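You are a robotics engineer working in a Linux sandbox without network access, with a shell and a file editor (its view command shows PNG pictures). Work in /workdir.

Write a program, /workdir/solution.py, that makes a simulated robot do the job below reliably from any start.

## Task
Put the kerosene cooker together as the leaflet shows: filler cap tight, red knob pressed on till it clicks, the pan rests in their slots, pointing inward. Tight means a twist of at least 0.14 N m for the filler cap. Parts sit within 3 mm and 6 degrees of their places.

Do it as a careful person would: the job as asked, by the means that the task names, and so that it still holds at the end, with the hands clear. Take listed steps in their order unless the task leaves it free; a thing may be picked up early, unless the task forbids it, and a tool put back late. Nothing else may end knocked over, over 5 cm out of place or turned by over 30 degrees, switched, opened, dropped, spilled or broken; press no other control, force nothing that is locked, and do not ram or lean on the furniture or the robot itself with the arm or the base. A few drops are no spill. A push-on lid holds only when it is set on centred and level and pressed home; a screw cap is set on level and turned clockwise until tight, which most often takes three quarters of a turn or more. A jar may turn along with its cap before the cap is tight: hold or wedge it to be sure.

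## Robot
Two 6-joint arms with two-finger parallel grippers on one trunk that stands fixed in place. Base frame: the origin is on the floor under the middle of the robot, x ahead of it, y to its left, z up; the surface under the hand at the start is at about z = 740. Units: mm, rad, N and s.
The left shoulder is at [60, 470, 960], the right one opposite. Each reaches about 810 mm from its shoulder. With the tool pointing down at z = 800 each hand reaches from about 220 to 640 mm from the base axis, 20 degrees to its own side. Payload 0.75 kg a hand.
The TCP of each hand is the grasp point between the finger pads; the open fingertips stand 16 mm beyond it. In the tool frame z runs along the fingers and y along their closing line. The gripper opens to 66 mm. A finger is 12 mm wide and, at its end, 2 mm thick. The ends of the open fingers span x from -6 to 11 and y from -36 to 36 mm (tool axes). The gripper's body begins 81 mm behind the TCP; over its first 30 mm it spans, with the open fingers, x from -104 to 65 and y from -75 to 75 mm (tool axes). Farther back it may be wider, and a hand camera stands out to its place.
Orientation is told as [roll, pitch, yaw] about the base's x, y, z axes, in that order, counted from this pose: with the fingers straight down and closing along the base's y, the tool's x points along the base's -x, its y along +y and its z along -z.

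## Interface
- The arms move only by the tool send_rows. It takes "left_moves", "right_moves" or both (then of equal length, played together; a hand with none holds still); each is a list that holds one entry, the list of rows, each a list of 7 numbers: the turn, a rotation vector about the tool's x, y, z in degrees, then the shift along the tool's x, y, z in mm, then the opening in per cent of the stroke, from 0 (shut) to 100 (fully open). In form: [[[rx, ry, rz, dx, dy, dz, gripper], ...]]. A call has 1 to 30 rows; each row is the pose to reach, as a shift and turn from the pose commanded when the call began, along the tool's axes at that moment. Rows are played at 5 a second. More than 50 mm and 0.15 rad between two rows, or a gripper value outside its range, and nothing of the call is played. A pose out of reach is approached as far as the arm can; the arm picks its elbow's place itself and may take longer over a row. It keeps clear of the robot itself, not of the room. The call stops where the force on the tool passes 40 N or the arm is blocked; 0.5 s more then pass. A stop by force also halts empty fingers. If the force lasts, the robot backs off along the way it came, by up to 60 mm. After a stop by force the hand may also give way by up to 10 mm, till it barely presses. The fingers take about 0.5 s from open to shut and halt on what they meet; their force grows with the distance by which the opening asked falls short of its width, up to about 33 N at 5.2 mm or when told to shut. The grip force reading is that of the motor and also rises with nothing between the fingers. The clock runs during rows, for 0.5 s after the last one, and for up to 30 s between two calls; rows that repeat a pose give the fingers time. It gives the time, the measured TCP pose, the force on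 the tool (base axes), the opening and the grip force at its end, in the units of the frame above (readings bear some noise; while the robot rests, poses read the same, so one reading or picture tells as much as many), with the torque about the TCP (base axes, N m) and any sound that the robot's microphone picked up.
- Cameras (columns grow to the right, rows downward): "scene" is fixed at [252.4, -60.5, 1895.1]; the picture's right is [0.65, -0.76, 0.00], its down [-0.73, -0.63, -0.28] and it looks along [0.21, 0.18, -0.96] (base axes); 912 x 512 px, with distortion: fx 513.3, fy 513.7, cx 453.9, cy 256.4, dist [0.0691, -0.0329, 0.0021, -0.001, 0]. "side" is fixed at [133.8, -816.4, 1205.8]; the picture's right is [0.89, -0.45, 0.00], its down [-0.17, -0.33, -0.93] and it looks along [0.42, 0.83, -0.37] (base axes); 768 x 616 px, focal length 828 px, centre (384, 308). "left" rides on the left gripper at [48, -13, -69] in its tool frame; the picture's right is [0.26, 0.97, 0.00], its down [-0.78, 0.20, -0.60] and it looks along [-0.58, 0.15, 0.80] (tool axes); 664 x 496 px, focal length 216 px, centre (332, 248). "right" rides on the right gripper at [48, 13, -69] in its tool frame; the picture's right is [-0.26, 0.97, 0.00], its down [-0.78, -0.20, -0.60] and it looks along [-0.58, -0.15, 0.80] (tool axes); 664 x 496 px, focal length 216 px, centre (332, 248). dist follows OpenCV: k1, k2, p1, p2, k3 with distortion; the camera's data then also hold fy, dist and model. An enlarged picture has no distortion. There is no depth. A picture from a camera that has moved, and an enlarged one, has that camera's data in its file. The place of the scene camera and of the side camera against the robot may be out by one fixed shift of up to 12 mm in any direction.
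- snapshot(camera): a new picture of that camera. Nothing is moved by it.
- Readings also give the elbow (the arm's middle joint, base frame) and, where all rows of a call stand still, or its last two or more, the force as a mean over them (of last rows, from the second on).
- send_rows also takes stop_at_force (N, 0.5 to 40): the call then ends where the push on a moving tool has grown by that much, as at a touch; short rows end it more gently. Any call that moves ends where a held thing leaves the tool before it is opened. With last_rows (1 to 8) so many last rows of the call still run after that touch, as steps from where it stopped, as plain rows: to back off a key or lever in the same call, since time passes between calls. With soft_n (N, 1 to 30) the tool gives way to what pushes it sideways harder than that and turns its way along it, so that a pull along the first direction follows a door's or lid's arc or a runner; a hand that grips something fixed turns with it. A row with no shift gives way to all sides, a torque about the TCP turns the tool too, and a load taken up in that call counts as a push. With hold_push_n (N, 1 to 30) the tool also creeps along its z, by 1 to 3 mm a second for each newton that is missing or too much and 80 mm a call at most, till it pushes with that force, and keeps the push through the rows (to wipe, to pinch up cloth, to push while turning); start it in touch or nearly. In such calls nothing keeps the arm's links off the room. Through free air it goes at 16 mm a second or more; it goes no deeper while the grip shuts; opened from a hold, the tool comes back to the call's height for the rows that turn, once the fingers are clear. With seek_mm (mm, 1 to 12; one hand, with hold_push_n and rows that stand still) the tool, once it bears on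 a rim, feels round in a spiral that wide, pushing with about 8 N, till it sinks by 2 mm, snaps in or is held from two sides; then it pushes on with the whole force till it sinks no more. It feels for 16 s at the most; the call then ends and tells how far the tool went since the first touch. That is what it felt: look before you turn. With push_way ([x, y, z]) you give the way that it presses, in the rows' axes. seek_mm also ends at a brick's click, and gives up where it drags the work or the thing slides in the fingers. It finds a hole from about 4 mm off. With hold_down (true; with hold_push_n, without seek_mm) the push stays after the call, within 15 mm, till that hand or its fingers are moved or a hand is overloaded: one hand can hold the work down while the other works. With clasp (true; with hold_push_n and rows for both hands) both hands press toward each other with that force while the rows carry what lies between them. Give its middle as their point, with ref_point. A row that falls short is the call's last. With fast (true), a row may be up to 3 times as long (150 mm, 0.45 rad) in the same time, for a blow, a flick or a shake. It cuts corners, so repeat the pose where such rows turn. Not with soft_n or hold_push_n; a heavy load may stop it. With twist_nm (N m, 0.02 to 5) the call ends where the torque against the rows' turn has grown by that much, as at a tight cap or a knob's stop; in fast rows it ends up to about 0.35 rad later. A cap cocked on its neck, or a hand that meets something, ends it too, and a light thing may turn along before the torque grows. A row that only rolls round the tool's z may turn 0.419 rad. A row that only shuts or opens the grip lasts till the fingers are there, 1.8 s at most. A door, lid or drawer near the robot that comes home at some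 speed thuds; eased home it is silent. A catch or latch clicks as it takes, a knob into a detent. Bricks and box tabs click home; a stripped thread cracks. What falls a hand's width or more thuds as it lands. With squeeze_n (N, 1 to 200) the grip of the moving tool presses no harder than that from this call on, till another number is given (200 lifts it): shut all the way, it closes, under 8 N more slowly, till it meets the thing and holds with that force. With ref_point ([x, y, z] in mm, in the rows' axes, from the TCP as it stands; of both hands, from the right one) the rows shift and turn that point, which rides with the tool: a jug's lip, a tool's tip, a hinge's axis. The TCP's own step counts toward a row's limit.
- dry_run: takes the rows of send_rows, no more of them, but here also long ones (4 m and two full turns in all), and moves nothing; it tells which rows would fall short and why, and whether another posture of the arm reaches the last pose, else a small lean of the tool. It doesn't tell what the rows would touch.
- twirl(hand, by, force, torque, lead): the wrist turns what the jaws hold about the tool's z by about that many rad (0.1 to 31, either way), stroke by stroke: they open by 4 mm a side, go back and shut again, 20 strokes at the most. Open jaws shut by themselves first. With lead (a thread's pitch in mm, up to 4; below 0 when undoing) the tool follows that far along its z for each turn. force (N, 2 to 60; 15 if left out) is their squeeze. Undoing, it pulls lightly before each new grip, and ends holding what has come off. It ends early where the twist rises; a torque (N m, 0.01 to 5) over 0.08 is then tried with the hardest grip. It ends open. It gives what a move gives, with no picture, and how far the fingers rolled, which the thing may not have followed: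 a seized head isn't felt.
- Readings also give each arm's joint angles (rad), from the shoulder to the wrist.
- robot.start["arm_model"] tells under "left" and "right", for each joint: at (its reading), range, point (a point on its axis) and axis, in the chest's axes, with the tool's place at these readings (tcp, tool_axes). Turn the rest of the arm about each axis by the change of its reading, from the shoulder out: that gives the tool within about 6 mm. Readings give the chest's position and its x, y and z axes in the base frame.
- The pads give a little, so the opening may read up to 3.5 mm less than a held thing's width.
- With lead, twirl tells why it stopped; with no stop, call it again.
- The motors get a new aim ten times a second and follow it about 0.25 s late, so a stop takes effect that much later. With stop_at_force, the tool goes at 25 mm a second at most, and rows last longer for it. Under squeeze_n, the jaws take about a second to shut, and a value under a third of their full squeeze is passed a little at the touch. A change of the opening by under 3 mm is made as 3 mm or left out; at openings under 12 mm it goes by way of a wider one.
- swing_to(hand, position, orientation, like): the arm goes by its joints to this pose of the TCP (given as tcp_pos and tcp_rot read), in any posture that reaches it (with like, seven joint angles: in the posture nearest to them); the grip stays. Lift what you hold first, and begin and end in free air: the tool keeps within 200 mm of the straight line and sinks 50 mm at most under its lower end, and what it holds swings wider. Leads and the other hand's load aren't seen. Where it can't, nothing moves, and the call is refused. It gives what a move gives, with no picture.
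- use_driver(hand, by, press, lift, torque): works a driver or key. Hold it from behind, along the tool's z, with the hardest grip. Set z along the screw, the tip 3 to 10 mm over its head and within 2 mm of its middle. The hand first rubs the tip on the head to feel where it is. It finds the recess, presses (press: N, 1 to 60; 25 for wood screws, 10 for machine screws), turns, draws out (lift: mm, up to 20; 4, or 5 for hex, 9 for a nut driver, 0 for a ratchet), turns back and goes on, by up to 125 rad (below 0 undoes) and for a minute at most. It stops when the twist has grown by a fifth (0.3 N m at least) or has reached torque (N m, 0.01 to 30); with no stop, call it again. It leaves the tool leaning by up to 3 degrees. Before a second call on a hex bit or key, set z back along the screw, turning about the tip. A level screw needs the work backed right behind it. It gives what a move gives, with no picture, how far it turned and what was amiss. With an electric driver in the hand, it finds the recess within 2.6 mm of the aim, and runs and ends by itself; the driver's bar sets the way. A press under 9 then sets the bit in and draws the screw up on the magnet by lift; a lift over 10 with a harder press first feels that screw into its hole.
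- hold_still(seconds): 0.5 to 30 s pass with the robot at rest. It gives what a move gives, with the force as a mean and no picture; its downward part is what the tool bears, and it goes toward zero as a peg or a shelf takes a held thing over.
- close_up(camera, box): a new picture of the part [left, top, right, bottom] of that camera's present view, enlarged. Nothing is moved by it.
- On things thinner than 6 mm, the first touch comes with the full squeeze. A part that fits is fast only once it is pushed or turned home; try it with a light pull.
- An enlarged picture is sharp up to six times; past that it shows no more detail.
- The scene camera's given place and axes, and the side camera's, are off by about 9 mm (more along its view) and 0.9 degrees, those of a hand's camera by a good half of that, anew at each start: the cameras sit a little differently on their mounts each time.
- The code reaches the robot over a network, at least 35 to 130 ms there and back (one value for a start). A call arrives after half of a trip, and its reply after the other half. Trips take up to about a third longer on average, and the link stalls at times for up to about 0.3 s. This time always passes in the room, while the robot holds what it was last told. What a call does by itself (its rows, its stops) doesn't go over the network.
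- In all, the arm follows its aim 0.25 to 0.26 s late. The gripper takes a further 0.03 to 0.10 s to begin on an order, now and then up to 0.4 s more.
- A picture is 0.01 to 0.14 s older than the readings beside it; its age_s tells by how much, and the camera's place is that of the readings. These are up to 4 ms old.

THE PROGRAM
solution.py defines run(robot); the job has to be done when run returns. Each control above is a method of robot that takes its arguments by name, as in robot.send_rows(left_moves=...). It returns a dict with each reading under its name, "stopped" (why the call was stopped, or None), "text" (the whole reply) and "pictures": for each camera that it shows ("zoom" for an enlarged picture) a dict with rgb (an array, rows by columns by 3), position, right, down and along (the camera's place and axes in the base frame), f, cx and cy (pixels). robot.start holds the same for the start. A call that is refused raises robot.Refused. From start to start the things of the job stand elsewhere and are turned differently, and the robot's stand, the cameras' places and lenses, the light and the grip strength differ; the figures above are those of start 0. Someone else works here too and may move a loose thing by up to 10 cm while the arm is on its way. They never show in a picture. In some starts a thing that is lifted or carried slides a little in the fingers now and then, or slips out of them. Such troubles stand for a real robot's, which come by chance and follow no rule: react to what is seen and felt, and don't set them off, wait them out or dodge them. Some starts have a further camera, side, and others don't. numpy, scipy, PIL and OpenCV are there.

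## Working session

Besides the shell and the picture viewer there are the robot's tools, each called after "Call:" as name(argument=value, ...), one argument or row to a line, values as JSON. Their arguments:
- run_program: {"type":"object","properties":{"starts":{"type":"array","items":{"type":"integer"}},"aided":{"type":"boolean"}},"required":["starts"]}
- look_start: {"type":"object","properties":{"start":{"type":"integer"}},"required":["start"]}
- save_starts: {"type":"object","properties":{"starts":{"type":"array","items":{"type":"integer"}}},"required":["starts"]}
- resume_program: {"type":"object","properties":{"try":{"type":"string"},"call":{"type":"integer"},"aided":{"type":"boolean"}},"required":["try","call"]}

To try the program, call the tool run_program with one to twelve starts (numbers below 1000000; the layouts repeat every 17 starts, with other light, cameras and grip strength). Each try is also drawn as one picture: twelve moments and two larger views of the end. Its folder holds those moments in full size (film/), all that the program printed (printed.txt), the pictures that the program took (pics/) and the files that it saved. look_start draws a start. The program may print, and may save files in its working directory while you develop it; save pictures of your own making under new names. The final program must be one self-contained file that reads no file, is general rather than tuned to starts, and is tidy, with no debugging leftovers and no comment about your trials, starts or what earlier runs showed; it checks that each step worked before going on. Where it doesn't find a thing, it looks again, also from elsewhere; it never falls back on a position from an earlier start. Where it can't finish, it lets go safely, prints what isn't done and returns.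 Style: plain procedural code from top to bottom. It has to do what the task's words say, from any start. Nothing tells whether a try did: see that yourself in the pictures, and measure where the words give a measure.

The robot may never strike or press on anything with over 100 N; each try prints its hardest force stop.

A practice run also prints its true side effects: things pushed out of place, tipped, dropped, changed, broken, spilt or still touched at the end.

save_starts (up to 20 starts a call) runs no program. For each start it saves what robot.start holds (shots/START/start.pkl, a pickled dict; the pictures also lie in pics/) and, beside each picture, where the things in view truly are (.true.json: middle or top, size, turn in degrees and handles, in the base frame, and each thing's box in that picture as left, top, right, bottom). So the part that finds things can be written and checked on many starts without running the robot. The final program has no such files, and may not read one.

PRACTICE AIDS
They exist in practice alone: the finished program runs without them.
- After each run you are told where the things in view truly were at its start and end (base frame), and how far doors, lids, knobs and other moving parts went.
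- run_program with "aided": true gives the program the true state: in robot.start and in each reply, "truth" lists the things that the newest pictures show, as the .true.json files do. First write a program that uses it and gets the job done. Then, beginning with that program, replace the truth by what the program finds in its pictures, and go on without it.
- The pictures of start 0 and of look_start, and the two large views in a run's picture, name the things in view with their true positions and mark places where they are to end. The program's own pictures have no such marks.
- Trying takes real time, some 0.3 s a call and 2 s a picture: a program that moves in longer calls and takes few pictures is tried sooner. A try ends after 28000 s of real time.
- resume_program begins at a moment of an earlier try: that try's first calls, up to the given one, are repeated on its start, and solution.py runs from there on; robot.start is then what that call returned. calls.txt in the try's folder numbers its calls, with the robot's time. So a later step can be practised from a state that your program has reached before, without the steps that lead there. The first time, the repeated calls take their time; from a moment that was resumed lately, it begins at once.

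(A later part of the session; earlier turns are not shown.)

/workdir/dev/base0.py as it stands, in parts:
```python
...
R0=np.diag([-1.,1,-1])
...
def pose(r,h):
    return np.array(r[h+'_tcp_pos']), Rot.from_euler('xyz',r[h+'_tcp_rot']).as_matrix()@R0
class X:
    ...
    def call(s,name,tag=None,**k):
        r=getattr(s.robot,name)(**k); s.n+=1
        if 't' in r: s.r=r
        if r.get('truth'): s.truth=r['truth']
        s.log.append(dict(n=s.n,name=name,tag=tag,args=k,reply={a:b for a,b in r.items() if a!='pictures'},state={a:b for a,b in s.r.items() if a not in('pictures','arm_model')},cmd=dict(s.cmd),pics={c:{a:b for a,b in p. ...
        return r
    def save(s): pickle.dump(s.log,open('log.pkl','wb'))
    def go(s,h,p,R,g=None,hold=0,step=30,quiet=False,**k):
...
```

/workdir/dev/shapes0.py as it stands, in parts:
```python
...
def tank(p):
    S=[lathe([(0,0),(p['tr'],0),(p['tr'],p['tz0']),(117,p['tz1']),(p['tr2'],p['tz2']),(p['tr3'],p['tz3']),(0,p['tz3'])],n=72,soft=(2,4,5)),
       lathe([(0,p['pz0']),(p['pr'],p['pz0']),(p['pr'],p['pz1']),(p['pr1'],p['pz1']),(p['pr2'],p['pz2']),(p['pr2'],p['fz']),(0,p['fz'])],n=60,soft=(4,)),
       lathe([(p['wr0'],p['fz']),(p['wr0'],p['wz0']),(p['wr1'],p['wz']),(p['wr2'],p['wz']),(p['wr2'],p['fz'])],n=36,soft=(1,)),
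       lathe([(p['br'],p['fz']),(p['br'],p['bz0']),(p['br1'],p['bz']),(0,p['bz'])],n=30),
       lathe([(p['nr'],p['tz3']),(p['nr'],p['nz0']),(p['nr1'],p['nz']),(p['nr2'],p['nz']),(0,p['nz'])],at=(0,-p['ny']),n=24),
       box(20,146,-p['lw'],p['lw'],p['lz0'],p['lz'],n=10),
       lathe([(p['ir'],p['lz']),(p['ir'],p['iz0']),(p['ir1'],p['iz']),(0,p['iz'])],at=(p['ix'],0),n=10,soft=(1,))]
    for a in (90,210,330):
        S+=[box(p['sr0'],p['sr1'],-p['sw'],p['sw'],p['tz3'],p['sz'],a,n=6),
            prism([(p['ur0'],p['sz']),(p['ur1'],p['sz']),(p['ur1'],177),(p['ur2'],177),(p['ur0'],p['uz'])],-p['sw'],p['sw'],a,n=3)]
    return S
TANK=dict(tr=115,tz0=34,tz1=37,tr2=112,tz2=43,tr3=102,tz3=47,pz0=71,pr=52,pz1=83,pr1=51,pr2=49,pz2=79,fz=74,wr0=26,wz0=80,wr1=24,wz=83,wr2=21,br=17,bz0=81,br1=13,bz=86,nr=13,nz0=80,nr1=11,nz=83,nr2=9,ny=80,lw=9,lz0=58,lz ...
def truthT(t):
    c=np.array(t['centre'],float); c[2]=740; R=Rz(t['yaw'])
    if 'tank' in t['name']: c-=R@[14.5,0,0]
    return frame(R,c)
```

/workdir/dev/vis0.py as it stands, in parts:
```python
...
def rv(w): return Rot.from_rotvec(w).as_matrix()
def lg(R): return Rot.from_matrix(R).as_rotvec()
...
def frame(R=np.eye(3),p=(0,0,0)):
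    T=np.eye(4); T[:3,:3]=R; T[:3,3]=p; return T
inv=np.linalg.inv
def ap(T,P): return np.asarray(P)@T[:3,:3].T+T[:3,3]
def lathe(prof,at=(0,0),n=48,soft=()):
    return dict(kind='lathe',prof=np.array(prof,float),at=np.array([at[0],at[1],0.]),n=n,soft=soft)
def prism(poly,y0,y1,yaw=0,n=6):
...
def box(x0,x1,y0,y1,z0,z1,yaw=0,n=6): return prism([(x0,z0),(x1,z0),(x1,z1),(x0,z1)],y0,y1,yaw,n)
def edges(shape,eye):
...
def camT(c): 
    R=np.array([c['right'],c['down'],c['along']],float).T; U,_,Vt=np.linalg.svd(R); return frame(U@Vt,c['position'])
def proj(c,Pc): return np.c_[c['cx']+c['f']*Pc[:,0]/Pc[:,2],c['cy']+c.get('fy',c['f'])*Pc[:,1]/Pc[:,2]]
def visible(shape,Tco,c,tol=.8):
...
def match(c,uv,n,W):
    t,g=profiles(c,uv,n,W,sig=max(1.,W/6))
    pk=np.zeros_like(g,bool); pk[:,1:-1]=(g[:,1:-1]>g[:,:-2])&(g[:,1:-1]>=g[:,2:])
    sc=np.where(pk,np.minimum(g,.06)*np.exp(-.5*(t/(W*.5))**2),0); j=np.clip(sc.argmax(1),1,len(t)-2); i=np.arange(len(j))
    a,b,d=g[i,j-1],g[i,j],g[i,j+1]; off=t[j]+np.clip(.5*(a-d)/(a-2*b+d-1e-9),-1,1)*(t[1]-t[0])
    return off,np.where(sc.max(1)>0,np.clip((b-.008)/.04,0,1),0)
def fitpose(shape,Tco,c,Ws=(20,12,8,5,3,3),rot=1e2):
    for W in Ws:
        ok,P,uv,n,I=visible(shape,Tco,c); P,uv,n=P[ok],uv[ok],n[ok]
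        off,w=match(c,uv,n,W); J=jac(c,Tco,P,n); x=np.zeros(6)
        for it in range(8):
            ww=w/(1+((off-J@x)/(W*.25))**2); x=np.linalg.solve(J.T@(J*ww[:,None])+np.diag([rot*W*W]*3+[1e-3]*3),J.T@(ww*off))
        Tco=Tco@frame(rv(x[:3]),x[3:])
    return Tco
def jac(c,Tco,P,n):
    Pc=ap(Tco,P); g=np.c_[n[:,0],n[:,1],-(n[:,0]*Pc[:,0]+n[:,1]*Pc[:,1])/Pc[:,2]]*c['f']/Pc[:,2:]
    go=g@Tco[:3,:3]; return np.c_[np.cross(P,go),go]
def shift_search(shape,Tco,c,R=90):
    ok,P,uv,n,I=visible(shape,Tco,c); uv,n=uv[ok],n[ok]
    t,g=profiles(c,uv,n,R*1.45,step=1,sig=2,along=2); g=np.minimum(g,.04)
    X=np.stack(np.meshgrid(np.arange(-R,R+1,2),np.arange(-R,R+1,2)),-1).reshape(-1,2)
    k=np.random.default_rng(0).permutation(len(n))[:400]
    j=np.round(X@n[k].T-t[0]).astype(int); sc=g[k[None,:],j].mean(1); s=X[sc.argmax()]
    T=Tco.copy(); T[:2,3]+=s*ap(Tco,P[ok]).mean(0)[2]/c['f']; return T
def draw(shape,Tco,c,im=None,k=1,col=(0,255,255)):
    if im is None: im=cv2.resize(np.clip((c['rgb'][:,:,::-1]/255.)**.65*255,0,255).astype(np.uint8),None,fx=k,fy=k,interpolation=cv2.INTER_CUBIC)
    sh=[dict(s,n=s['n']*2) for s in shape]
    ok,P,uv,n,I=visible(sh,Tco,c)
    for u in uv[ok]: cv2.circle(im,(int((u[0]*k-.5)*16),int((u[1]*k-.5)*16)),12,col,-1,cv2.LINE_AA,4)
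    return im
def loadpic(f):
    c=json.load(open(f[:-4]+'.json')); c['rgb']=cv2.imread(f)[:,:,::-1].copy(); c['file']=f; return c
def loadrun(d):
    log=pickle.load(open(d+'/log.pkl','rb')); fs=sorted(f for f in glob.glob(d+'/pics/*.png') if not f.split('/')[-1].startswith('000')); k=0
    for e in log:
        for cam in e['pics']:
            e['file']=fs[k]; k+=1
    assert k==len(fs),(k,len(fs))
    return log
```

View /workdir/tmp/m.png

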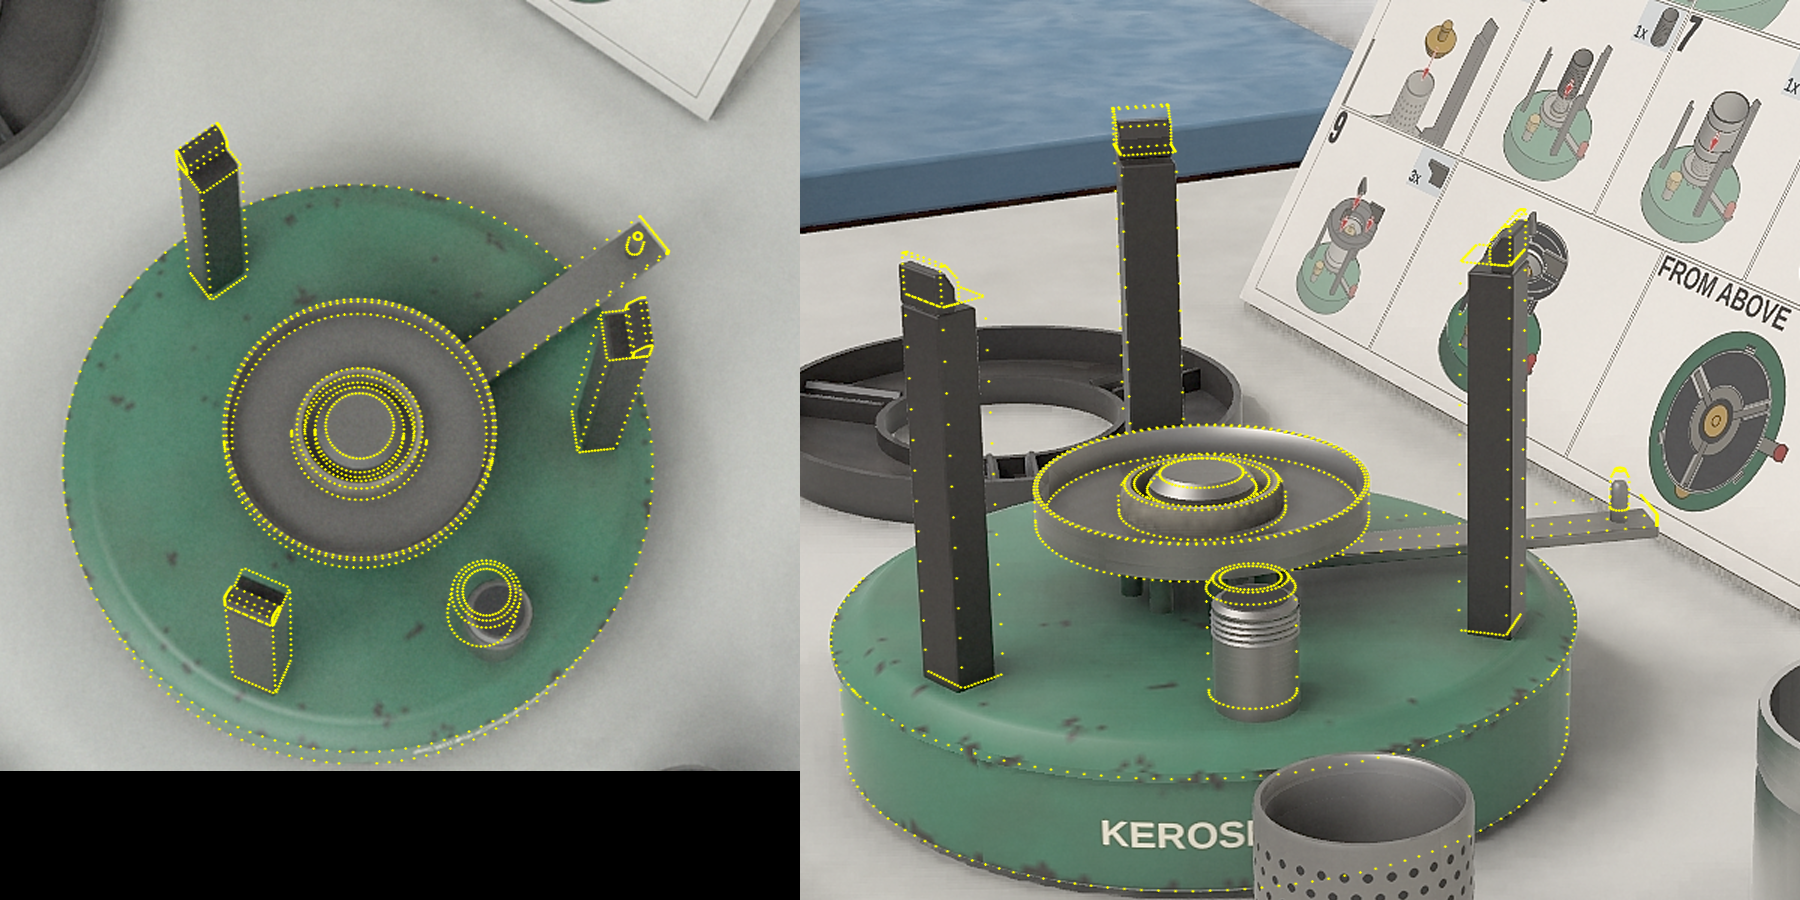

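```bash
cd /workdir; cat > dev/bundle.py <<'EOF'
from vis0 import *
def bundle(fn,p,groups,free,Ws,rot=1e3,prior=.3,dof=None):
    # groups: list of [Tco, [pics]]
    p=dict(p); m=len(free)
    for W in Ws:
        S=fn(p); Ss=[fn(dict(p,**{k:p[k]+.02})) for k in free]
        rows=[]
        for gi,(Tco,cs) in enumerate(groups):
            eye=inv(Tco)[:3,3]; P0=edges(S,eye)[0]; dP=np.stack([(edges(s,eye)[0]-P0)/.02 for s in Ss],-1) if m else np.zeros((len(P0),3,0))
            for c in cs:
                ok,P,uv,n,I=visible(S,Tco,c); 
                if ok.sum()<10: continue
                P,uv,n=P[ok],uv[ok],n[ok]
                sc=c['f']/np.linalg.norm(eye)
                off,w=match(c,uv,n,max(2.5,W*sc)); J=jac(c,Tco,P,n); Js=np.einsum('ni,nik->nk',J[:,3:],dP[ok])
                rows.append((gi,off/sc,w,J/sc,Js/sc))
        N=m+6*len(groups); x=np.zeros(N)
        for it in range(8):
            H=np.diag([prior]*m+([rot]*3+[1e-4]*3)*len(groups)); b=np.zeros(N); res=[]
            for gi,off,w,J,Js in rows:
                idx=np.r_[np.arange(m),m+6*gi+np.arange(6)]; A=np.c_[Js,J]; r=off-A@x[idx]
                ww=w/(1+(r/(W*.25))**2); H[np.ix_(idx,idx)]+=A.T@(A*ww[:,None]); b[idx]+=A.T@(ww*off); res+=list(np.abs(r[w>.5]))
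            x=np.linalg.solve(H,b)
        for k,d in zip(free,x): p[k]+=d
        for gi,g in enumerate(groups):
            d=x[m+6*gi:m+6*gi+6]; g[0]=g[0]@frame(rv(d[:3]),d[3:])
    print('median res',np.median(res))
    return p
def show(p): print(', '.join('%s=%.1f'%(k,v) for k,v in p.items()))
EOF
cat > tmp/t2.py <<'EOF'
import sys; sys.path.insert(0,'dev')
from shapes0 import *
from bundle import *
p=dict(TANK,ny=85,nz=77,nz0=74,lz=59,lz0=55,iz=71,iz0=68,sr0=89,sr1=101,sz=165,tz3=46)
groups=[]
for s in (0,2,6,9,11):
    log=loadrun(f'runs/005_start{s}')
    T=log[2]['reply']['truth']; tk=[t for t in T if 'tank' in t['name']][0]
    for cam in ('scene','side'):
        cs=[loadpic(e['file']) for e in log if e['tag'] and 'tank' in e['tag'][1] and e['tag'][0]==cam]
        c=cs[0]; Tco=inv(camT(c))@truthT(tk); S=tank(p)
        Tco=shift_search(S,Tco,c); Tco=fitpose(S,Tco,c,rot=1e4)
        groups.append([Tco,cs[:4]])
free=[k for k in p if k not in('tz0','nz0','iz0','pz2','wz0','pr2')]
p=bundle(tank,p,groups,free,[4,3,3,2,2,1.5,1.5,1,1,1,.8,.8])
show(p); pickle.dump((p,[(g[0],[c['file'] for c in g[1]]) for g in groups]),open('tmp/tank.pkl','wb'))
S=tank(p)
ims=[draw(S,groups[g][0],groups[g][1][k],k=1.2)[:600,:900] for g,k in ((1,1),(1,2),(7,3),(2,1))]
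cv2.imwrite('tmp/m.png',np.vstack([np.hstack(ims[:2]),np.hstack(ims[2:])]))
EOF
time python3 tmp/t2.py
```

```text
median res 0.11120388108458354
tr=114.8, tz0=34.0, tz1=38.4, tr2=111.3, tz2=42.6, tr3=102.4, tz3=45.4, pz0=71.4, pr=52.1, pz1=83.4, pr1=50.7, pr2=49.0, pz2=79.0, fz=75.2, wr0=25.3, wz0=80.0, wr1=23.9, wz=83.4, wr2=22.1, br=16.4, bz0=83.4, br1=13.0, bz=87.5, nr=12.8, nz0=74.0, nr1=11.2, nz=79.7, nr2=11.2, ny=86.6, lw=8.7, lz0=54.6, lz=58.3, ir=2.9, iz0=68.0, ir1=1.9, iz=71.4, ix=135.2, sr0=88.4, sr1=101.8, sw=8.7, sz=161.5, ur0=95.1, ur1=101.8, ur2=102.1, uz=168.4
real	0m37.386s
user	0m40.473s
sys	0m0.543s
```

View /workdir/tmp/m.png

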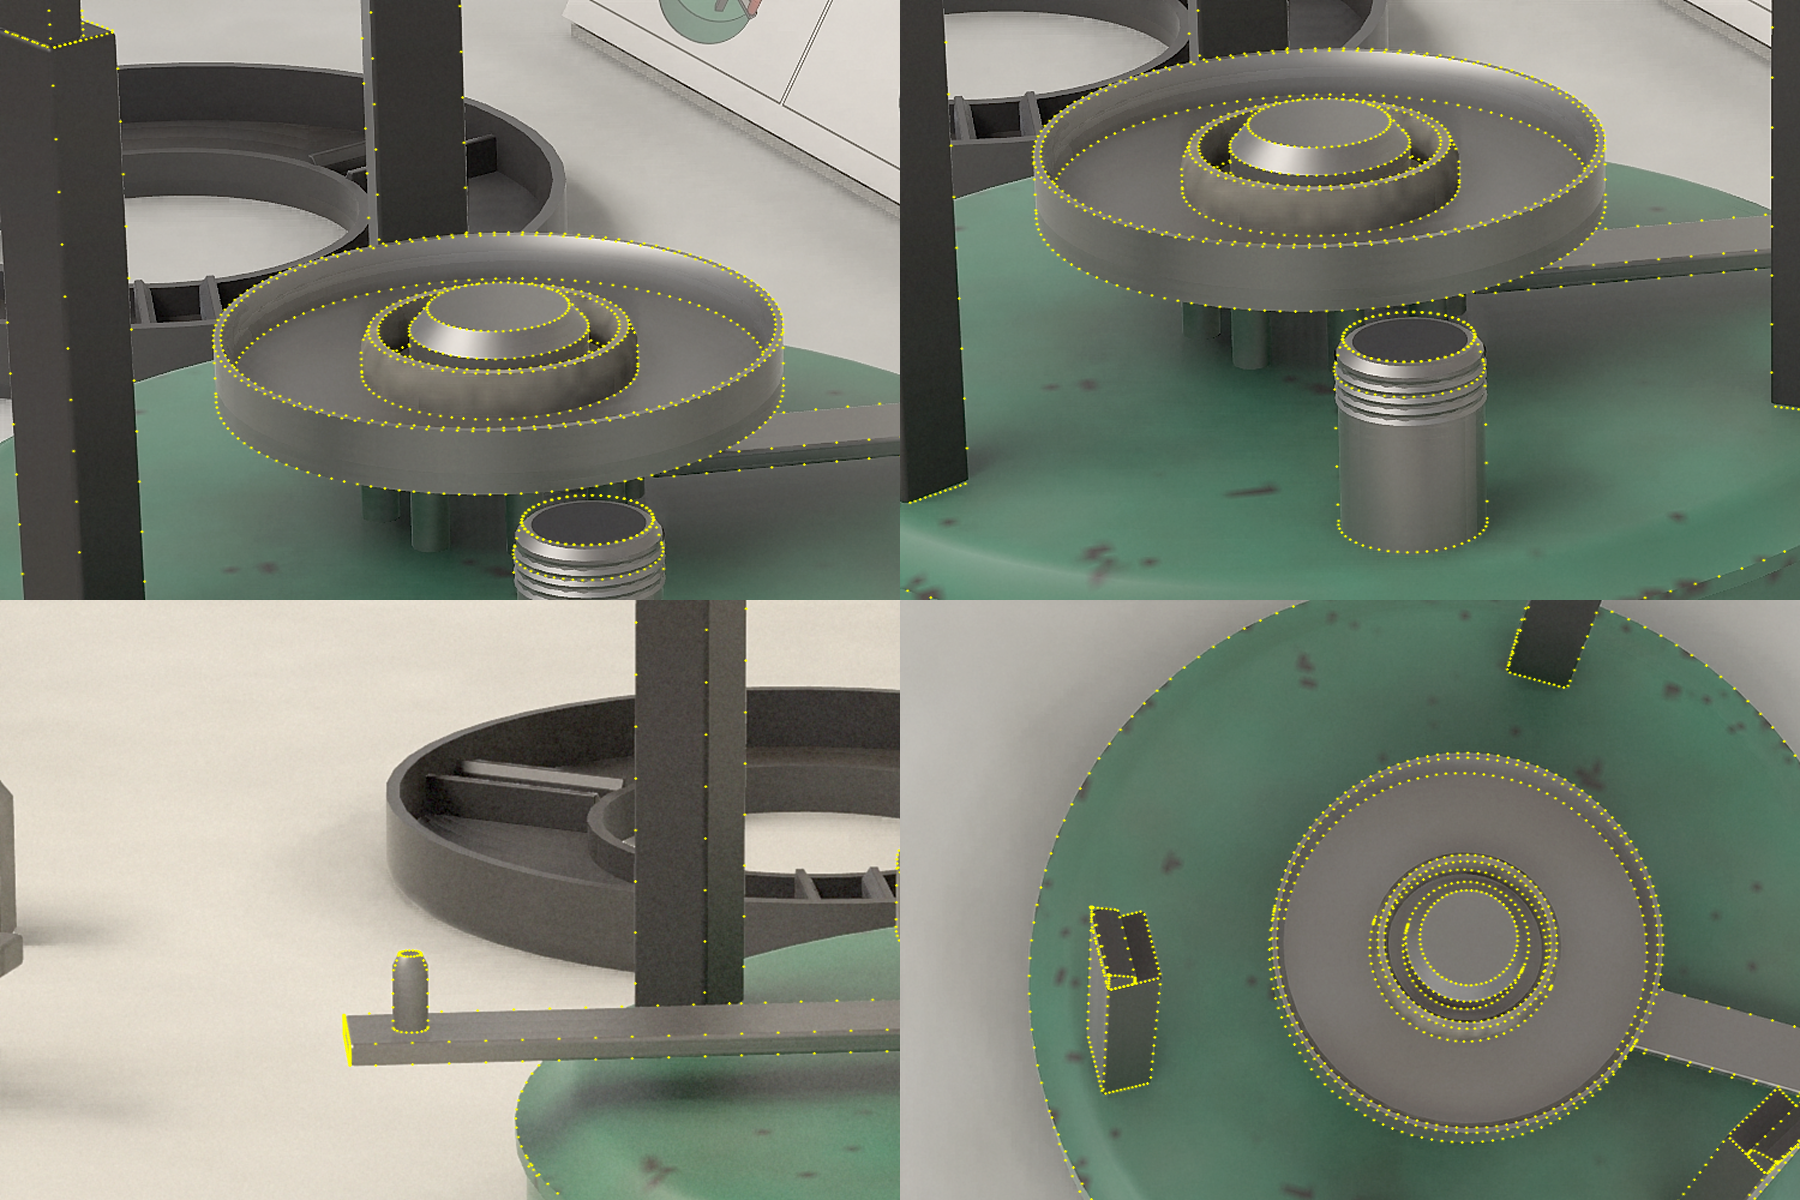

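```bash
cd /workdir; cat >> dev/shapes0.py <<'EOF'
def tube(p): return [lathe([(p['ri'],0),(p['ro'],0),(p['ro'],p['h']),(p['rc'],p['h']),(p['ri'],p['h']-2),(p['ri'],0)],n=48,soft=(4,))]
def cap(p): return [lathe([(0,0),(p['ro'],0),(p['ro'],p['z1']),(p['r1'],p['h']),(0,p['h'])],n=36,soft=(2,))]
def knob(p): return [lathe([(0,0),(p['r0'],0),(p['r1'],p['z1']),(11,p['z2']),(p['r3'],p['z3']),(p['r4'],22),(0,22)],n=36,soft=(2,3,4))]
def spreader(p): return [lathe([(0,0),(p['r0'],0),(p['r1'],p['z1']),(p['r1'],p['z2']),(21,p['z2']),(21,p['z3']),(p['r4'],p['z4']),(p['r4'],p['z5']),(p['r5'],p['z5']),(p['r5'],23),(p['r6'],24),(0,24)],n=36,soft=(2,9))]
def ring(p):
    S=[lathe([(p['r0'],0),(94,0),(94,18),(p['r1'],18),(p['r1'],p['zf']),(p['r2'],p['zf']),(p['r2'],p['zi']),(p['r0'],p['zi']),(p['r0'],0)],n=90)]
    for a in (0,120,240):
        for s in (-1,1):
            S.append(box(p['x0'],p['r1'],min(s*p['y0'],s*p['y1']),max(s*p['y0'],s*p['y1']),p['zf'],p['zr'],a+p['a'],n=8))
    return S
def rest(p):
    x1=p['x1']
    return [prism([(-31,p['c0']),(-31+p['c0'],0),(x1-p['c0'],0),(x1,p['c0']),(x1,35),(-31+p['c1'],35),(-31,35-p['c2'])],-p['w'],p['w'],p['a'],n=8),
            prism([(x1,p['z0']),(31,p['z1']),(31,35),(x1,35)],-p['w'],p['w'],p['a'],n=8)]
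PARTS={'narrow':(tube,dict(ro=20,ri=17.5,rc=18.5,h=75),['ri','rc']),'wide':(tube,dict(ro=29,ri=26.5,rc=27.5,h=70),['ri','rc']),'drum':(tube,dict(ro=48,ri=45,rc=45,h=80),['ri','rc']),
 'cap':(cap,dict(ro=17,z1=16.5,r1=15.5,h=18),['z1','r1']),
 'knob':(knob,dict(r0=9,r1=9.8,z1=3,z2=17,r3=10,z3=20,r4=7),['r0','r1','z2','r3','r4']),
 'spreader':(spreader,dict(r0=13,r1=16,z1=3,z2=7,z3=9,r4=6,z4=11,z5=20,r5=7,r6=6),['r0','r1','z2','z3','r4','z4','z5','r5','r6']),
 'ring':(ring,dict(r0=45,r1=91,zf=4,r2=48,zi=10,x0=47,y0=6,y1=9,zr=13,a=0),['r0','r1','zf','r2','zi','x0','y0','y1','zr']),
 'rest':(rest,dict(x1=9,c0=1,c1=4,c2=4,w=5,z0=19,z1=29,a=0),['x1','c0','c1','c2','w','z0','z1'])}
EOF
sed -i "s/(p\['ur1'\],177),(p\['ur2'\],177)/(p['ur1'],p['top']),(p['ur2'],p['top'])/; s/uz=172)/uz=172,top=177)/" dev/shapes0.py
cat > tmp/t3.py <<'EOF'
import sys; sys.path.insert(0,'dev')
from shapes0 import *
from bundle import *
logs={s:loadrun(f'runs/005_start{s}') for s in (0,2,6,9,11)}
for s in (0,):
    T=logs[s][2]['reply']['truth']; T=[t for t in T if 'leaflet' not in t['name'] and abs(t['centre'][1])<600]
    es=[e for e in logs[s] if e['tag'] and e['tag'][1]!='tankpart']; ims=[]
    for i,t in enumerate(T):
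        if 'ring' in t['name'] or 'rest' in t['name']:
            key='ring' if 'ring' in t['name'] else 'rest'; fn,p,_=PARTS[key]
            e=es[2*i]; c=loadpic(e['file']); ims.append(draw(fn(p),inv(camT(c))@truthT(t),c)[:,200:712])
cv2.imwrite('tmp/m.png',np.hstack(ims))
EOF
python3 tmp/t3.py
```

```text
(no output)
```

View /workdir/tmp/m.png

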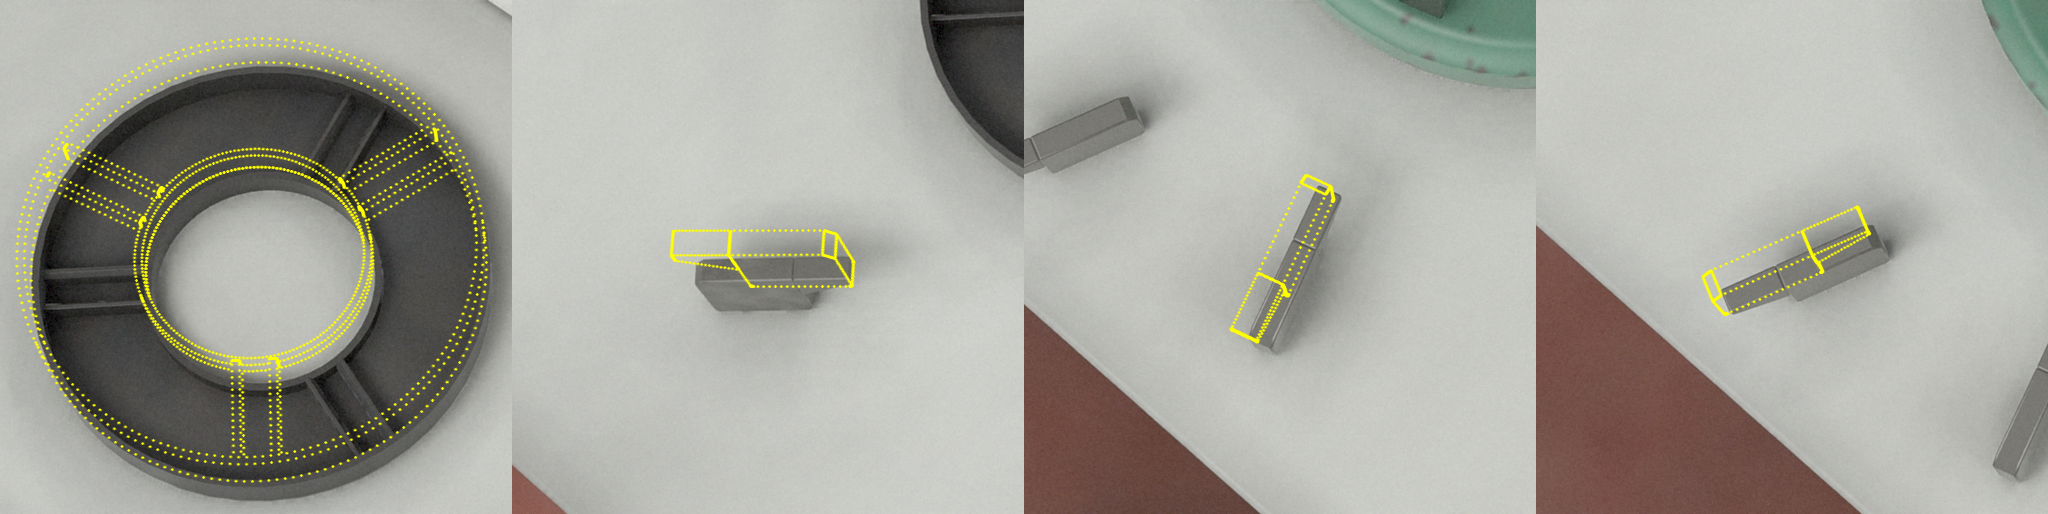

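```bash
cd /workdir; cat > tmp/t3.py <<'EOF'
import sys; sys.path.insert(0,'dev')
from shapes0 import *
from bundle import *
logs={s:loadrun(f'runs/005_start{s}') for s in (0,2,6,9,11)}
p,gs=pickle.load(open('tmp/tank.pkl','rb'))
groups=[[g[0],[loadpic(f) for f in g[1]]] for g in gs]
p['top']=175; p['ur2']=100.5; p['uz']=169; p['nz']=79; p['nr2']=9.5; p['nr1']=11; p['nz0']=77
p=bundle(tank,p,groups,[k for k in p if k not in('tz0','iz0','pz2','wz0','pr2')],[1.5,1,1,.8,.8]); show(p)
pickle.dump((p,[(g[0],[c['file'] for c in g[1]]) for g in groups]),open('tmp/tank2.pkl','wb'))
del groups
PARTS['ring'][1]['a']=30; PARTS['rest'][1]['a']=180
ims=[]
for key,(fn,p,free) in PARTS.items():
    G=[]
    for si,s in enumerate(logs):
        T=logs[s][2]['reply']['truth']; T=[t for t in T if 'leaflet' not in t['name'] and abs(t['centre'][1])<600]
        es=[e for e in logs[s] if e['tag'] and e['tag'][1]!='tankpart']; tk=[t for t in T if 'tank' in t['name']][0]
        for i,t in enumerate(T):
            if (' '+key) not in ' '+t['name']: continue
            for k in (0,1):
                c=loadpic(es[2*i+k]['file']); Tco=gs[2*si+k][0]@inv(truthT(tk))@truthT(t)
                if visible(fn(p),Tco,c)[0].sum()<30: continue
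                T2=shift_search(fn(p),Tco,c,R=16)
                G.append([T2,[c]])
    p=bundle(fn,p,G,free,[2,2,1.5,1,1,.8,.8],rot=1e5); print(key,len(G),end=': '); show(p)
    g=G[1]; u=proj(g[1][0],ap(g[0],[[0,0,{'narrow':37,'wide':35,'drum':40}.get(key,12)]]))[0]; k={'cap':2,'knob':2.5,'spreader':2,'rest':1.3,'ring':.8,'drum':.9}.get(key,1.1)
    im=np.pad(draw(fn(p),g[0],g[1][0],k=k),((300,300),(300,300),(0,0))); x,y=(u*k).astype(int)+300; ims.append(im[y-240:y+240,x-240:x+240])
cv2.imwrite('tmp/m.png',np.vstack([np.hstack(ims[:4]),np.hstack(ims[4:])]))
EOF
time python3 tmp/t3.py
```

```text
median res 0.10859932897492643
tr=115.0, tz0=34.0, tz1=37.7, tr2=110.6, tz2=42.5, tr3=103.4, tz3=44.8, pz0=70.8, pr=52.1, pz1=82.8, pr1=50.7, pr2=49.0, pz2=79.0, fz=74.5, wr0=25.3, wz0=80.0, wr1=23.8, wz=82.8, wr2=22.1, br=16.4, bz0=82.8, br1=13.0, bz=86.9, nr=12.7, nz0=76.6, nr1=10.3, nz=79.0, nr2=10.3, ny=87.5, lw=8.7, lz0=53.9, lz=57.7, ir=3.0, iz0=68.0, ir1=1.9, iz=70.8, ix=135.2, sr0=88.4, sr1=101.8, sw=8.8, sz=160.7, ur0=95.1, ur1=101.6, ur2=101.5, uz=167.9, top=174.1
median res 0.1027314484760531
narrow 10: ro=20.0, ri=17.4, rc=18.2, h=75.0
median res 0.11047851376688082
wide 10: ro=29.0, ri=26.6, rc=27.2, h=70.0
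median res 0.056500975313575084
drum 10: ro=48.0, ri=45.7, rc=45.3, h=80.0
median res 0.0957955525710876
cap 10: ro=17.0, z1=17.0, r1=15.7, h=18.0
median res 0.11433390943979685
knob 10: r0=9.1, r1=9.8, z1=3.0, z2=15.4, r3=10.6, z3=20.0, r4=8.3
median res 0.05961628493364636
spreader 10: r0=15.0, r1=16.1, z1=3.0, z2=6.9, z3=8.9, r4=5.9, z4=10.9, z5=20.9, r5=7.0, r6=6.1
median res 0.06566229329293041
ring 10: r0=46.0, r1=91.0, zf=4.0, r2=49.1, zi=11.0, x0=48.2, y0=7.2, y1=9.0, zr=12.8, a=30.0
median res 0.12307161358487767
rest 30: x1=8.9, c0=1.4, c1=3.7, c2=4.1, w=4.9, z0=18.3, z1=29.0, a=180.0
real	0m27.087s
user	0m27.802s
sys	0m0.415s
```

View /workdir/tmp/m.png

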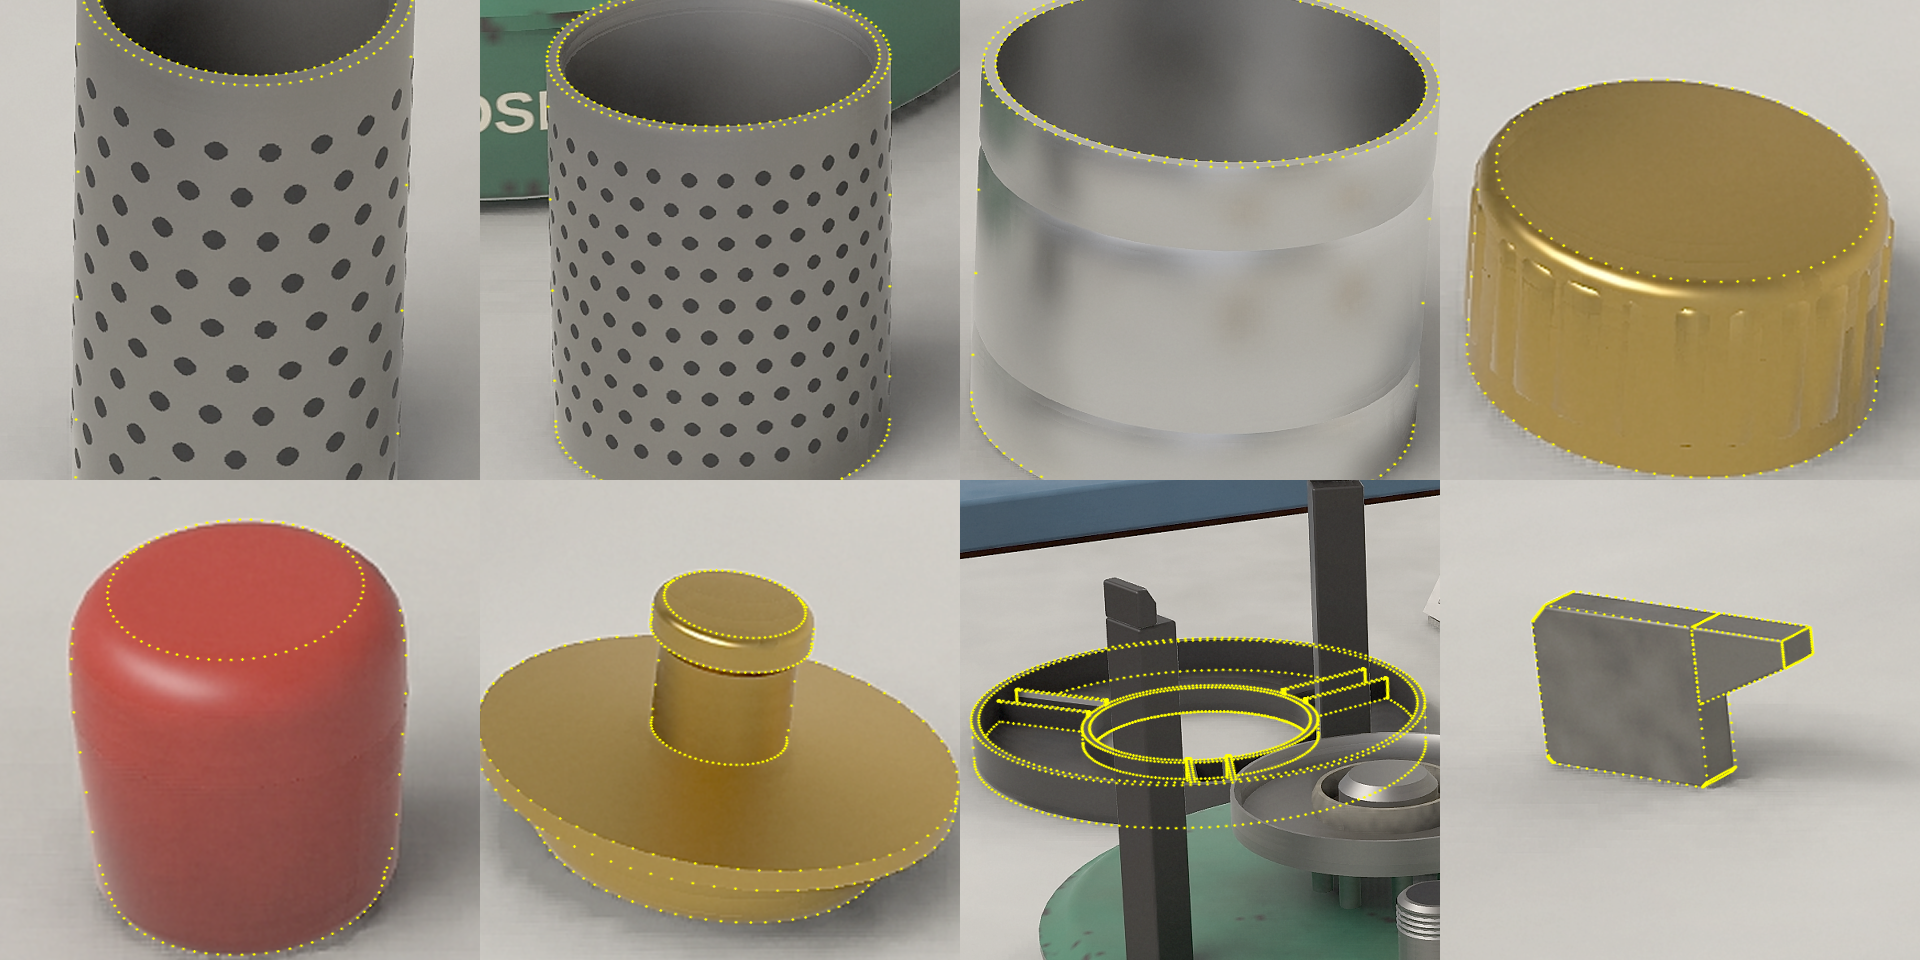

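```bash
cd /workdir
cat > dev/kin0.py <<'EOF'
def frame(R=np.eye(3),p=(0,0,0)):
    T=np.eye(4); T[:3,:3]=R; T[:3,3]=p; return T
inv=np.linalg.inv
JI=[0,1,3,4,5,6]
def mk_arm(start,h):
    m=start['arm_model'][h]; c=np.array([0,0,960.])
    ax=np.array(m['axis'])[JI]; ax/=np.linalg.norm(ax,axis=1)[:,None]
    U,_,V=np.linalg.svd(np.array(m['tool_axes']).T)
    return dict(at=np.array(m['at'])[JI],rng=np.array(m['range'])[JI],pt=np.array(m['point'])[JI]+c,ax=ax,T=frame(U@V,np.array(m['tcp'])+c))
def fk(a,q,jac=False):
    T=np.eye(4); A=[];P=[]
    for i in range(6):
        A.append(T[:3,:3]@a['ax'][i]); P.append(T[:3,:3]@a['pt'][i]+T[:3,3])
        R=rv(a['ax'][i]*(q[i]-a['at'][i])); T=T@frame(R,a['pt'][i]-R@a['pt'][i])
    T=T@a['T']
    if not jac: return T
    A=np.array(A);P=np.array(P)
    return T,np.vstack([A.T,np.cross(A,T[:3,3]-P).T])
def ik(a,T,q):
    q=np.array(q,float)
    for i in range(60):
        F,J=fk(a,q,True); e=np.r_[lg(T[:3,:3]@F[:3,:3].T)*200,T[:3,3]-F[:3,3]]; J[:3]*=200
        if np.linalg.norm(e)<.01: return q
        d=np.linalg.solve(J.T@J+np.eye(6)*4,J.T@e); q+=d/max(1,np.abs(d).max()/.3)
    return None
def joints(r,h): return np.array(r[h+'_joint angles'])[JI]
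def rows_for(Tc,Ts,g): 
    out=[]
    for T in Ts:
        D=inv(Tc)@T; out.append(list(np.degrees(lg(D[:3,:3])))+list(D[:3,3])+[g])
    return out
def play(x,h,Ts,g=None,**k):
    if g is not None: x.g[h]=g
    for i in range(0,len(Ts),30):
        part=Ts[i:i+30]; Tc=frame(x.cmd[h][1],x.cmd[h][0]); rows=rows_for(Tc,part,x.g[h])
        x.cmd[h]=(part[-1][:3,3].copy(),part[-1][:3,:3].copy())
        r=x.call('send_rows',**{h+'_moves':[rows]},**k)
        if r['stopped']: print('STOP',r['stopped']); x.cmd[h]=pose(r,h); break
    return r
def cmdT(x,h): return frame(x.cmd[h][1],x.cmd[h][0])
def readT(r,h): p,R=pose(r,h); return frame(R,p)
def jmove(x,a,h,q1):
    q0=ik(a,cmdT(x,h),joints(x.r,h)); n=1
    while True:
        Ts=[fk(a,q0+(q1-q0)*i/n) for i in range(n+1)]
        if all(np.linalg.norm(A[:3,3]-B[:3,3])<35 and np.linalg.norm(lg(A[:3,:3].T@B[:3,:3]))<.13 for A,B in zip(Ts,Ts[1:])): break
        n+=1+n//8
    return Ts[1:]
EOF
cat dev/base0.py dev/kin0.py > solution.py; cat >> solution.py <<'EOF'
def run(robot):
    x=X(robot); h='right'; a=mk_arm(robot.start,h)
    x.go('left',[250,600,1050],R0)
    for P in ([400,-300,900],[560,-230,900]):
        x.go(h,P,R0); q0=ik(a,cmdT(x,h),joints(x.r,h)); print('q0',q0)
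        seq=[0.004*k for k in list(range(1,8))+list(range(6,-8,-1))+list(range(-6,8))]
        for s in seq:
            r=play(x,h,[fk(a,q0+s)]); qm=ik(a,readT(r,h),q0); x.log[-1]['tag']=('sweep',s,qm-q0)
        for amps in ([.016,.014,.012,.010,.008,.006,.004,.002],[.02,.016,.012,.008,.004]):
          for rep in (1,2):
            for s0 in (.03,-.03):
                play(x,h,[fk(a,q0+s0)]*2)
                Ts=[]
                for i,A in enumerate(amps): Ts+=[fk(a,q0+A*(-1)**i)]*rep
                r=play(x,h,Ts+[fk(a,q0)]); qm=ik(a,readT(r,h),q0); print(len(amps),rep,s0,(qm-q0)*1000,readT(r,h)[:3,3]-P,r[h+'_wrist_force'])
    x.save()
EOF
```

```text
(no output)
```

Call:
run_program(
  starts=[2],
)

```text
start 2: the program crashed; ended at 53 s after 49 calls; force stops 0; side effects: none; picture: runs/006_start2/film.png
truly, at the start (base frame, mm): kerosene cooker tank middle [589.0, -80.0, 829.0], turned -99.0 degrees; narrow flame sleeve middle [358.0, -175.0, 777.0], turned -80.0 degrees; flame spreader middle [534.0, -314.0, 752.0], turned -152.0 degrees; wide flame sleeve middle [589.0, -397.0, 775.0], turned -160.0 degrees; heat drum middle [658.0, -515.0, 780.0], turned -156.0 degrees; cooker top ring middle [588.0, 298.0, 749.0], turned 88.0 degrees; pan rest middle [456.0, 108.0, 757.0], turned 138.0 degrees; pan rest middle [376.0, 206.0, 757.0], turned 101.0 degrees; pan rest middle [435.0, 282.0, 757.0], turned 99.0 degrees; filler cap middle [360.0, -277.0, 749.0], turned 148.0 degrees; wick lever knob middle [645.0, -298.0, 751.0], turned 44.0 degrees
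truly, at the end (base frame, mm): kerosene cooker tank middle [589.0, -80.0, 829.0], turned -99.0 degrees; narrow flame sleeve middle [358.0, -175.0, 777.0], turned -80.0 degrees; flame spreader middle [534.0, -314.0, 752.0], turned -152.0 degrees; wide flame sleeve middle [589.0, -397.0, 775.0], turned -160.0 degrees; heat drum middle [658.0, -515.0, 780.0], turned -156.0 degrees; cooker top ring middle [588.0, 298.0, 749.0], turned 88.0 degrees; pan rest middle [456.0, 108.0, 757.0], turned 138.0 degrees; pan rest middle [376.0, 206.0, 757.0], turned 101.0 degrees; pan rest middle [435.0, 282.0, 757.0], turned 99.0 degrees; filler cap middle [360.0, -277.0, 749.0], turned 148.0 degrees; wick lever knob middle [645.0, -298.0, 751.0], turned 44.0 degrees
1 left t 4.4 at [ 248.1  596.6 1042.6] err [-1.9 -3.4 -7.4] [-1.72  0.11  0.  ] F [-4.8, -2.9, -4.1] [0.02, 0.0, 0.12] w 66.1 0.0 None
2 right t 6.4 at [ 401.4 -296.9  905.4] err [1.4 3.1 5.4] [ 0.23 -0.23  0.23] F [-0.1, 0.9, 3.4] [-0.05, 0.03, -0.05] w 66.1 0.1 None
q0 [0.46 0.2  1.87 0.   1.07 0.46]
8 1 0.03 [-0.69 10.8  -1.14  3.01  2.42 -4.15] [-0.8 -0.1 -3.8] [2.8, 1.4, -3.5]
8 1 -0.03 [-1.29 -0.04 -2.23  3.04 -3.56  1.25] [1.3 0.7 0.6] [2.6, 2.0, 1.4]
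8 2 0.03 [-1.3   3.07  2.4   5.6  -0.11 -0.96] [-1.1  0.  -1.8] [0.5, 0.4, -2.2]
8 2 -0.03 [1.53 8.32 0.54 1.54 0.53 0.77] [-1.1  0.4 -3.3] [-2.4, -0.7, -2.6]
5 1 0.03 [ 0.12 14.95  0.87  4.07  0.28 -1.88] [-1.5  0.1 -5.9] [-1.4, -0.2, -4.1]
Traceback (most recent call last):
  File "solution.py", line 110, in run
    r=play(x,h,Ts+[fk(a,q0)]); qm=ik(a,readT(r,h),q0); print(len(amps),rep,s0,(qm-q0)*1000,readT(r,h)[:3,3]-P,r[h+'_wrist_force'])
  File "solution.py", line 84, in play
    r=x.call('send_rows',**{h+'_moves':[rows]},**k)
  File "solution.py", line 17, in call
    r=getattr(s.robot,name)(**k); s.n+=1
Refused: row 1 steps farther than a row can; nothing moved
```

```bash
cd /workdir; cat dev/base0.py dev/kin0.py > solution.py; cat >> solution.py <<'EOF'
def run(robot):
    x=X(robot); h='right'; a=mk_arm(robot.start,h)
    x.go('left',[250,600,1050],R0,quiet=True)
    for P in ([400,-300,900],[560,-230,900]):
        x.go(h,P,R0,quiet=True); q0=ik(a,cmdT(x,h),joints(x.r,h))
        seq=[0.003*k for k in list(range(1,8))+list(range(6,-8,-1))+list(range(-6,8))]
        for s in seq:
            r=play(x,h,[fk(a,q0+s)]); qm=ik(a,readT(r,h),q0); x.log[-1]['tag']=('sweep',s,qm-q0)
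        for amps,rep in (([.012,.011,.010,.009,.008,.007,.006,.005,.004,.003,.002,.001],1),([.012,.011,.010,.009,.008,.007,.006,.005,.004,.003,.002,.001],2),([.008,.0065,.005,.0035,.002,.001],2),([.008,.0065,.005,.0035,.002,.001],3)):
            for s0 in (.02,-.02,.02,-.02):
                play(x,h,[fk(a,q0+s0)]*2)
                Ts=[]
                for i,A in enumerate(amps): Ts+=[fk(a,q0+A*(-1)**i)]*rep
                r=play(x,h,Ts+[fk(a,q0)]); qm=ik(a,readT(r,h),q0); x.log[-1]['tag']=('dith',len(amps),rep,s0,(qm-q0)*1000,readT(r,h)[:3,3]-P)
    x.save()
EOF
cat > tmp/t4.py <<'EOF'
import pickle,sys,numpy as np,cv2
np.set_printoptions(suppress=True,precision=1,linewidth=200)
log=pickle.load(open(sys.argv[1]+'/log.pkl','rb'))
sw=[e['tag'] for e in log if e['tag'] and e['tag'][0]=='sweep']
im=np.full((600,1800,3),255,np.uint8)
for k in range(2):
    s=sw[k*len(sw)//2:(k+1)*len(sw)//2]
    for j in range(6):
        pts=np.array([[j*300+150+t[1]*6000,k*300+150-(t[2][j]-t[1])*10000] for t in s]).astype(np.int32)
        for g in range(-10,11,5): cv2.line(im,(j*300,k*300+150+g*10),(j*300+290,k*300+150+g*10),(200,200,200) if g else (0,0,255))
        cv2.polylines(im,[pts],False,(0,0,0)); 
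cv2.imwrite('tmp/m.png',im)
for e in log:
    if e['tag'] and e['tag'][0]=='dith': print(*e['tag'][1:])
EOF
```

```text
(no output)
```

Call:
run_program(
  starts=[2],
)

```text
start 2: the program ran to its end; ended at 222 s after 137 calls; force stops 0; side effects: none; picture: runs/007_start2/film.png
truly, at the start (base frame, mm): kerosene cooker tank middle [589.0, -80.0, 829.0], turned -99.0 degrees; narrow flame sleeve middle [358.0, -175.0, 777.0], turned -80.0 degrees; flame spreader middle [534.0, -314.0, 752.0], turned -152.0 degrees; wide flame sleeve middle [589.0, -397.0, 775.0], turned -160.0 degrees; heat drum middle [658.0, -515.0, 780.0], turned -156.0 degrees; cooker top ring middle [588.0, 298.0, 749.0], turned 88.0 degrees; pan rest middle [456.0, 108.0, 757.0], turned 138.0 degrees; pan rest middle [376.0, 206.0, 757.0], turned 101.0 degrees; pan rest middle [435.0, 282.0, 757.0], turned 99.0 degrees; filler cap middle [360.0, -277.0, 749.0], turned 148.0 degrees; wick lever knob middle [645.0, -298.0, 751.0], turned 44.0 degrees
truly, at the end (base frame, mm): kerosene cooker tank middle [589.0, -80.0, 829.0], turned -99.0 degrees; narrow flame sleeve middle [358.0, -175.0, 777.0], turned -80.0 degrees; flame spreader middle [534.0, -314.0, 752.0], turned -152.0 degrees; wide flame sleeve middle [589.0, -397.0, 775.0], turned -160.0 degrees; heat drum middle [658.0, -515.0, 780.0], turned -156.0 degrees; cooker top ring middle [588.0, 298.0, 749.0], turned 88.0 degrees; pan rest middle [456.0, 108.0, 757.0], turned 138.0 degrees; pan rest middle [376.0, 206.0, 757.0], turned 101.0 degrees; pan rest middle [435.0, 282.0, 757.0], turned 99.0 degrees; filler cap middle [360.0, -277.0, 749.0], turned 148.0 degrees; wick lever knob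 middle [645.0, -298.0, 751.0], turned 44.0 degrees
```

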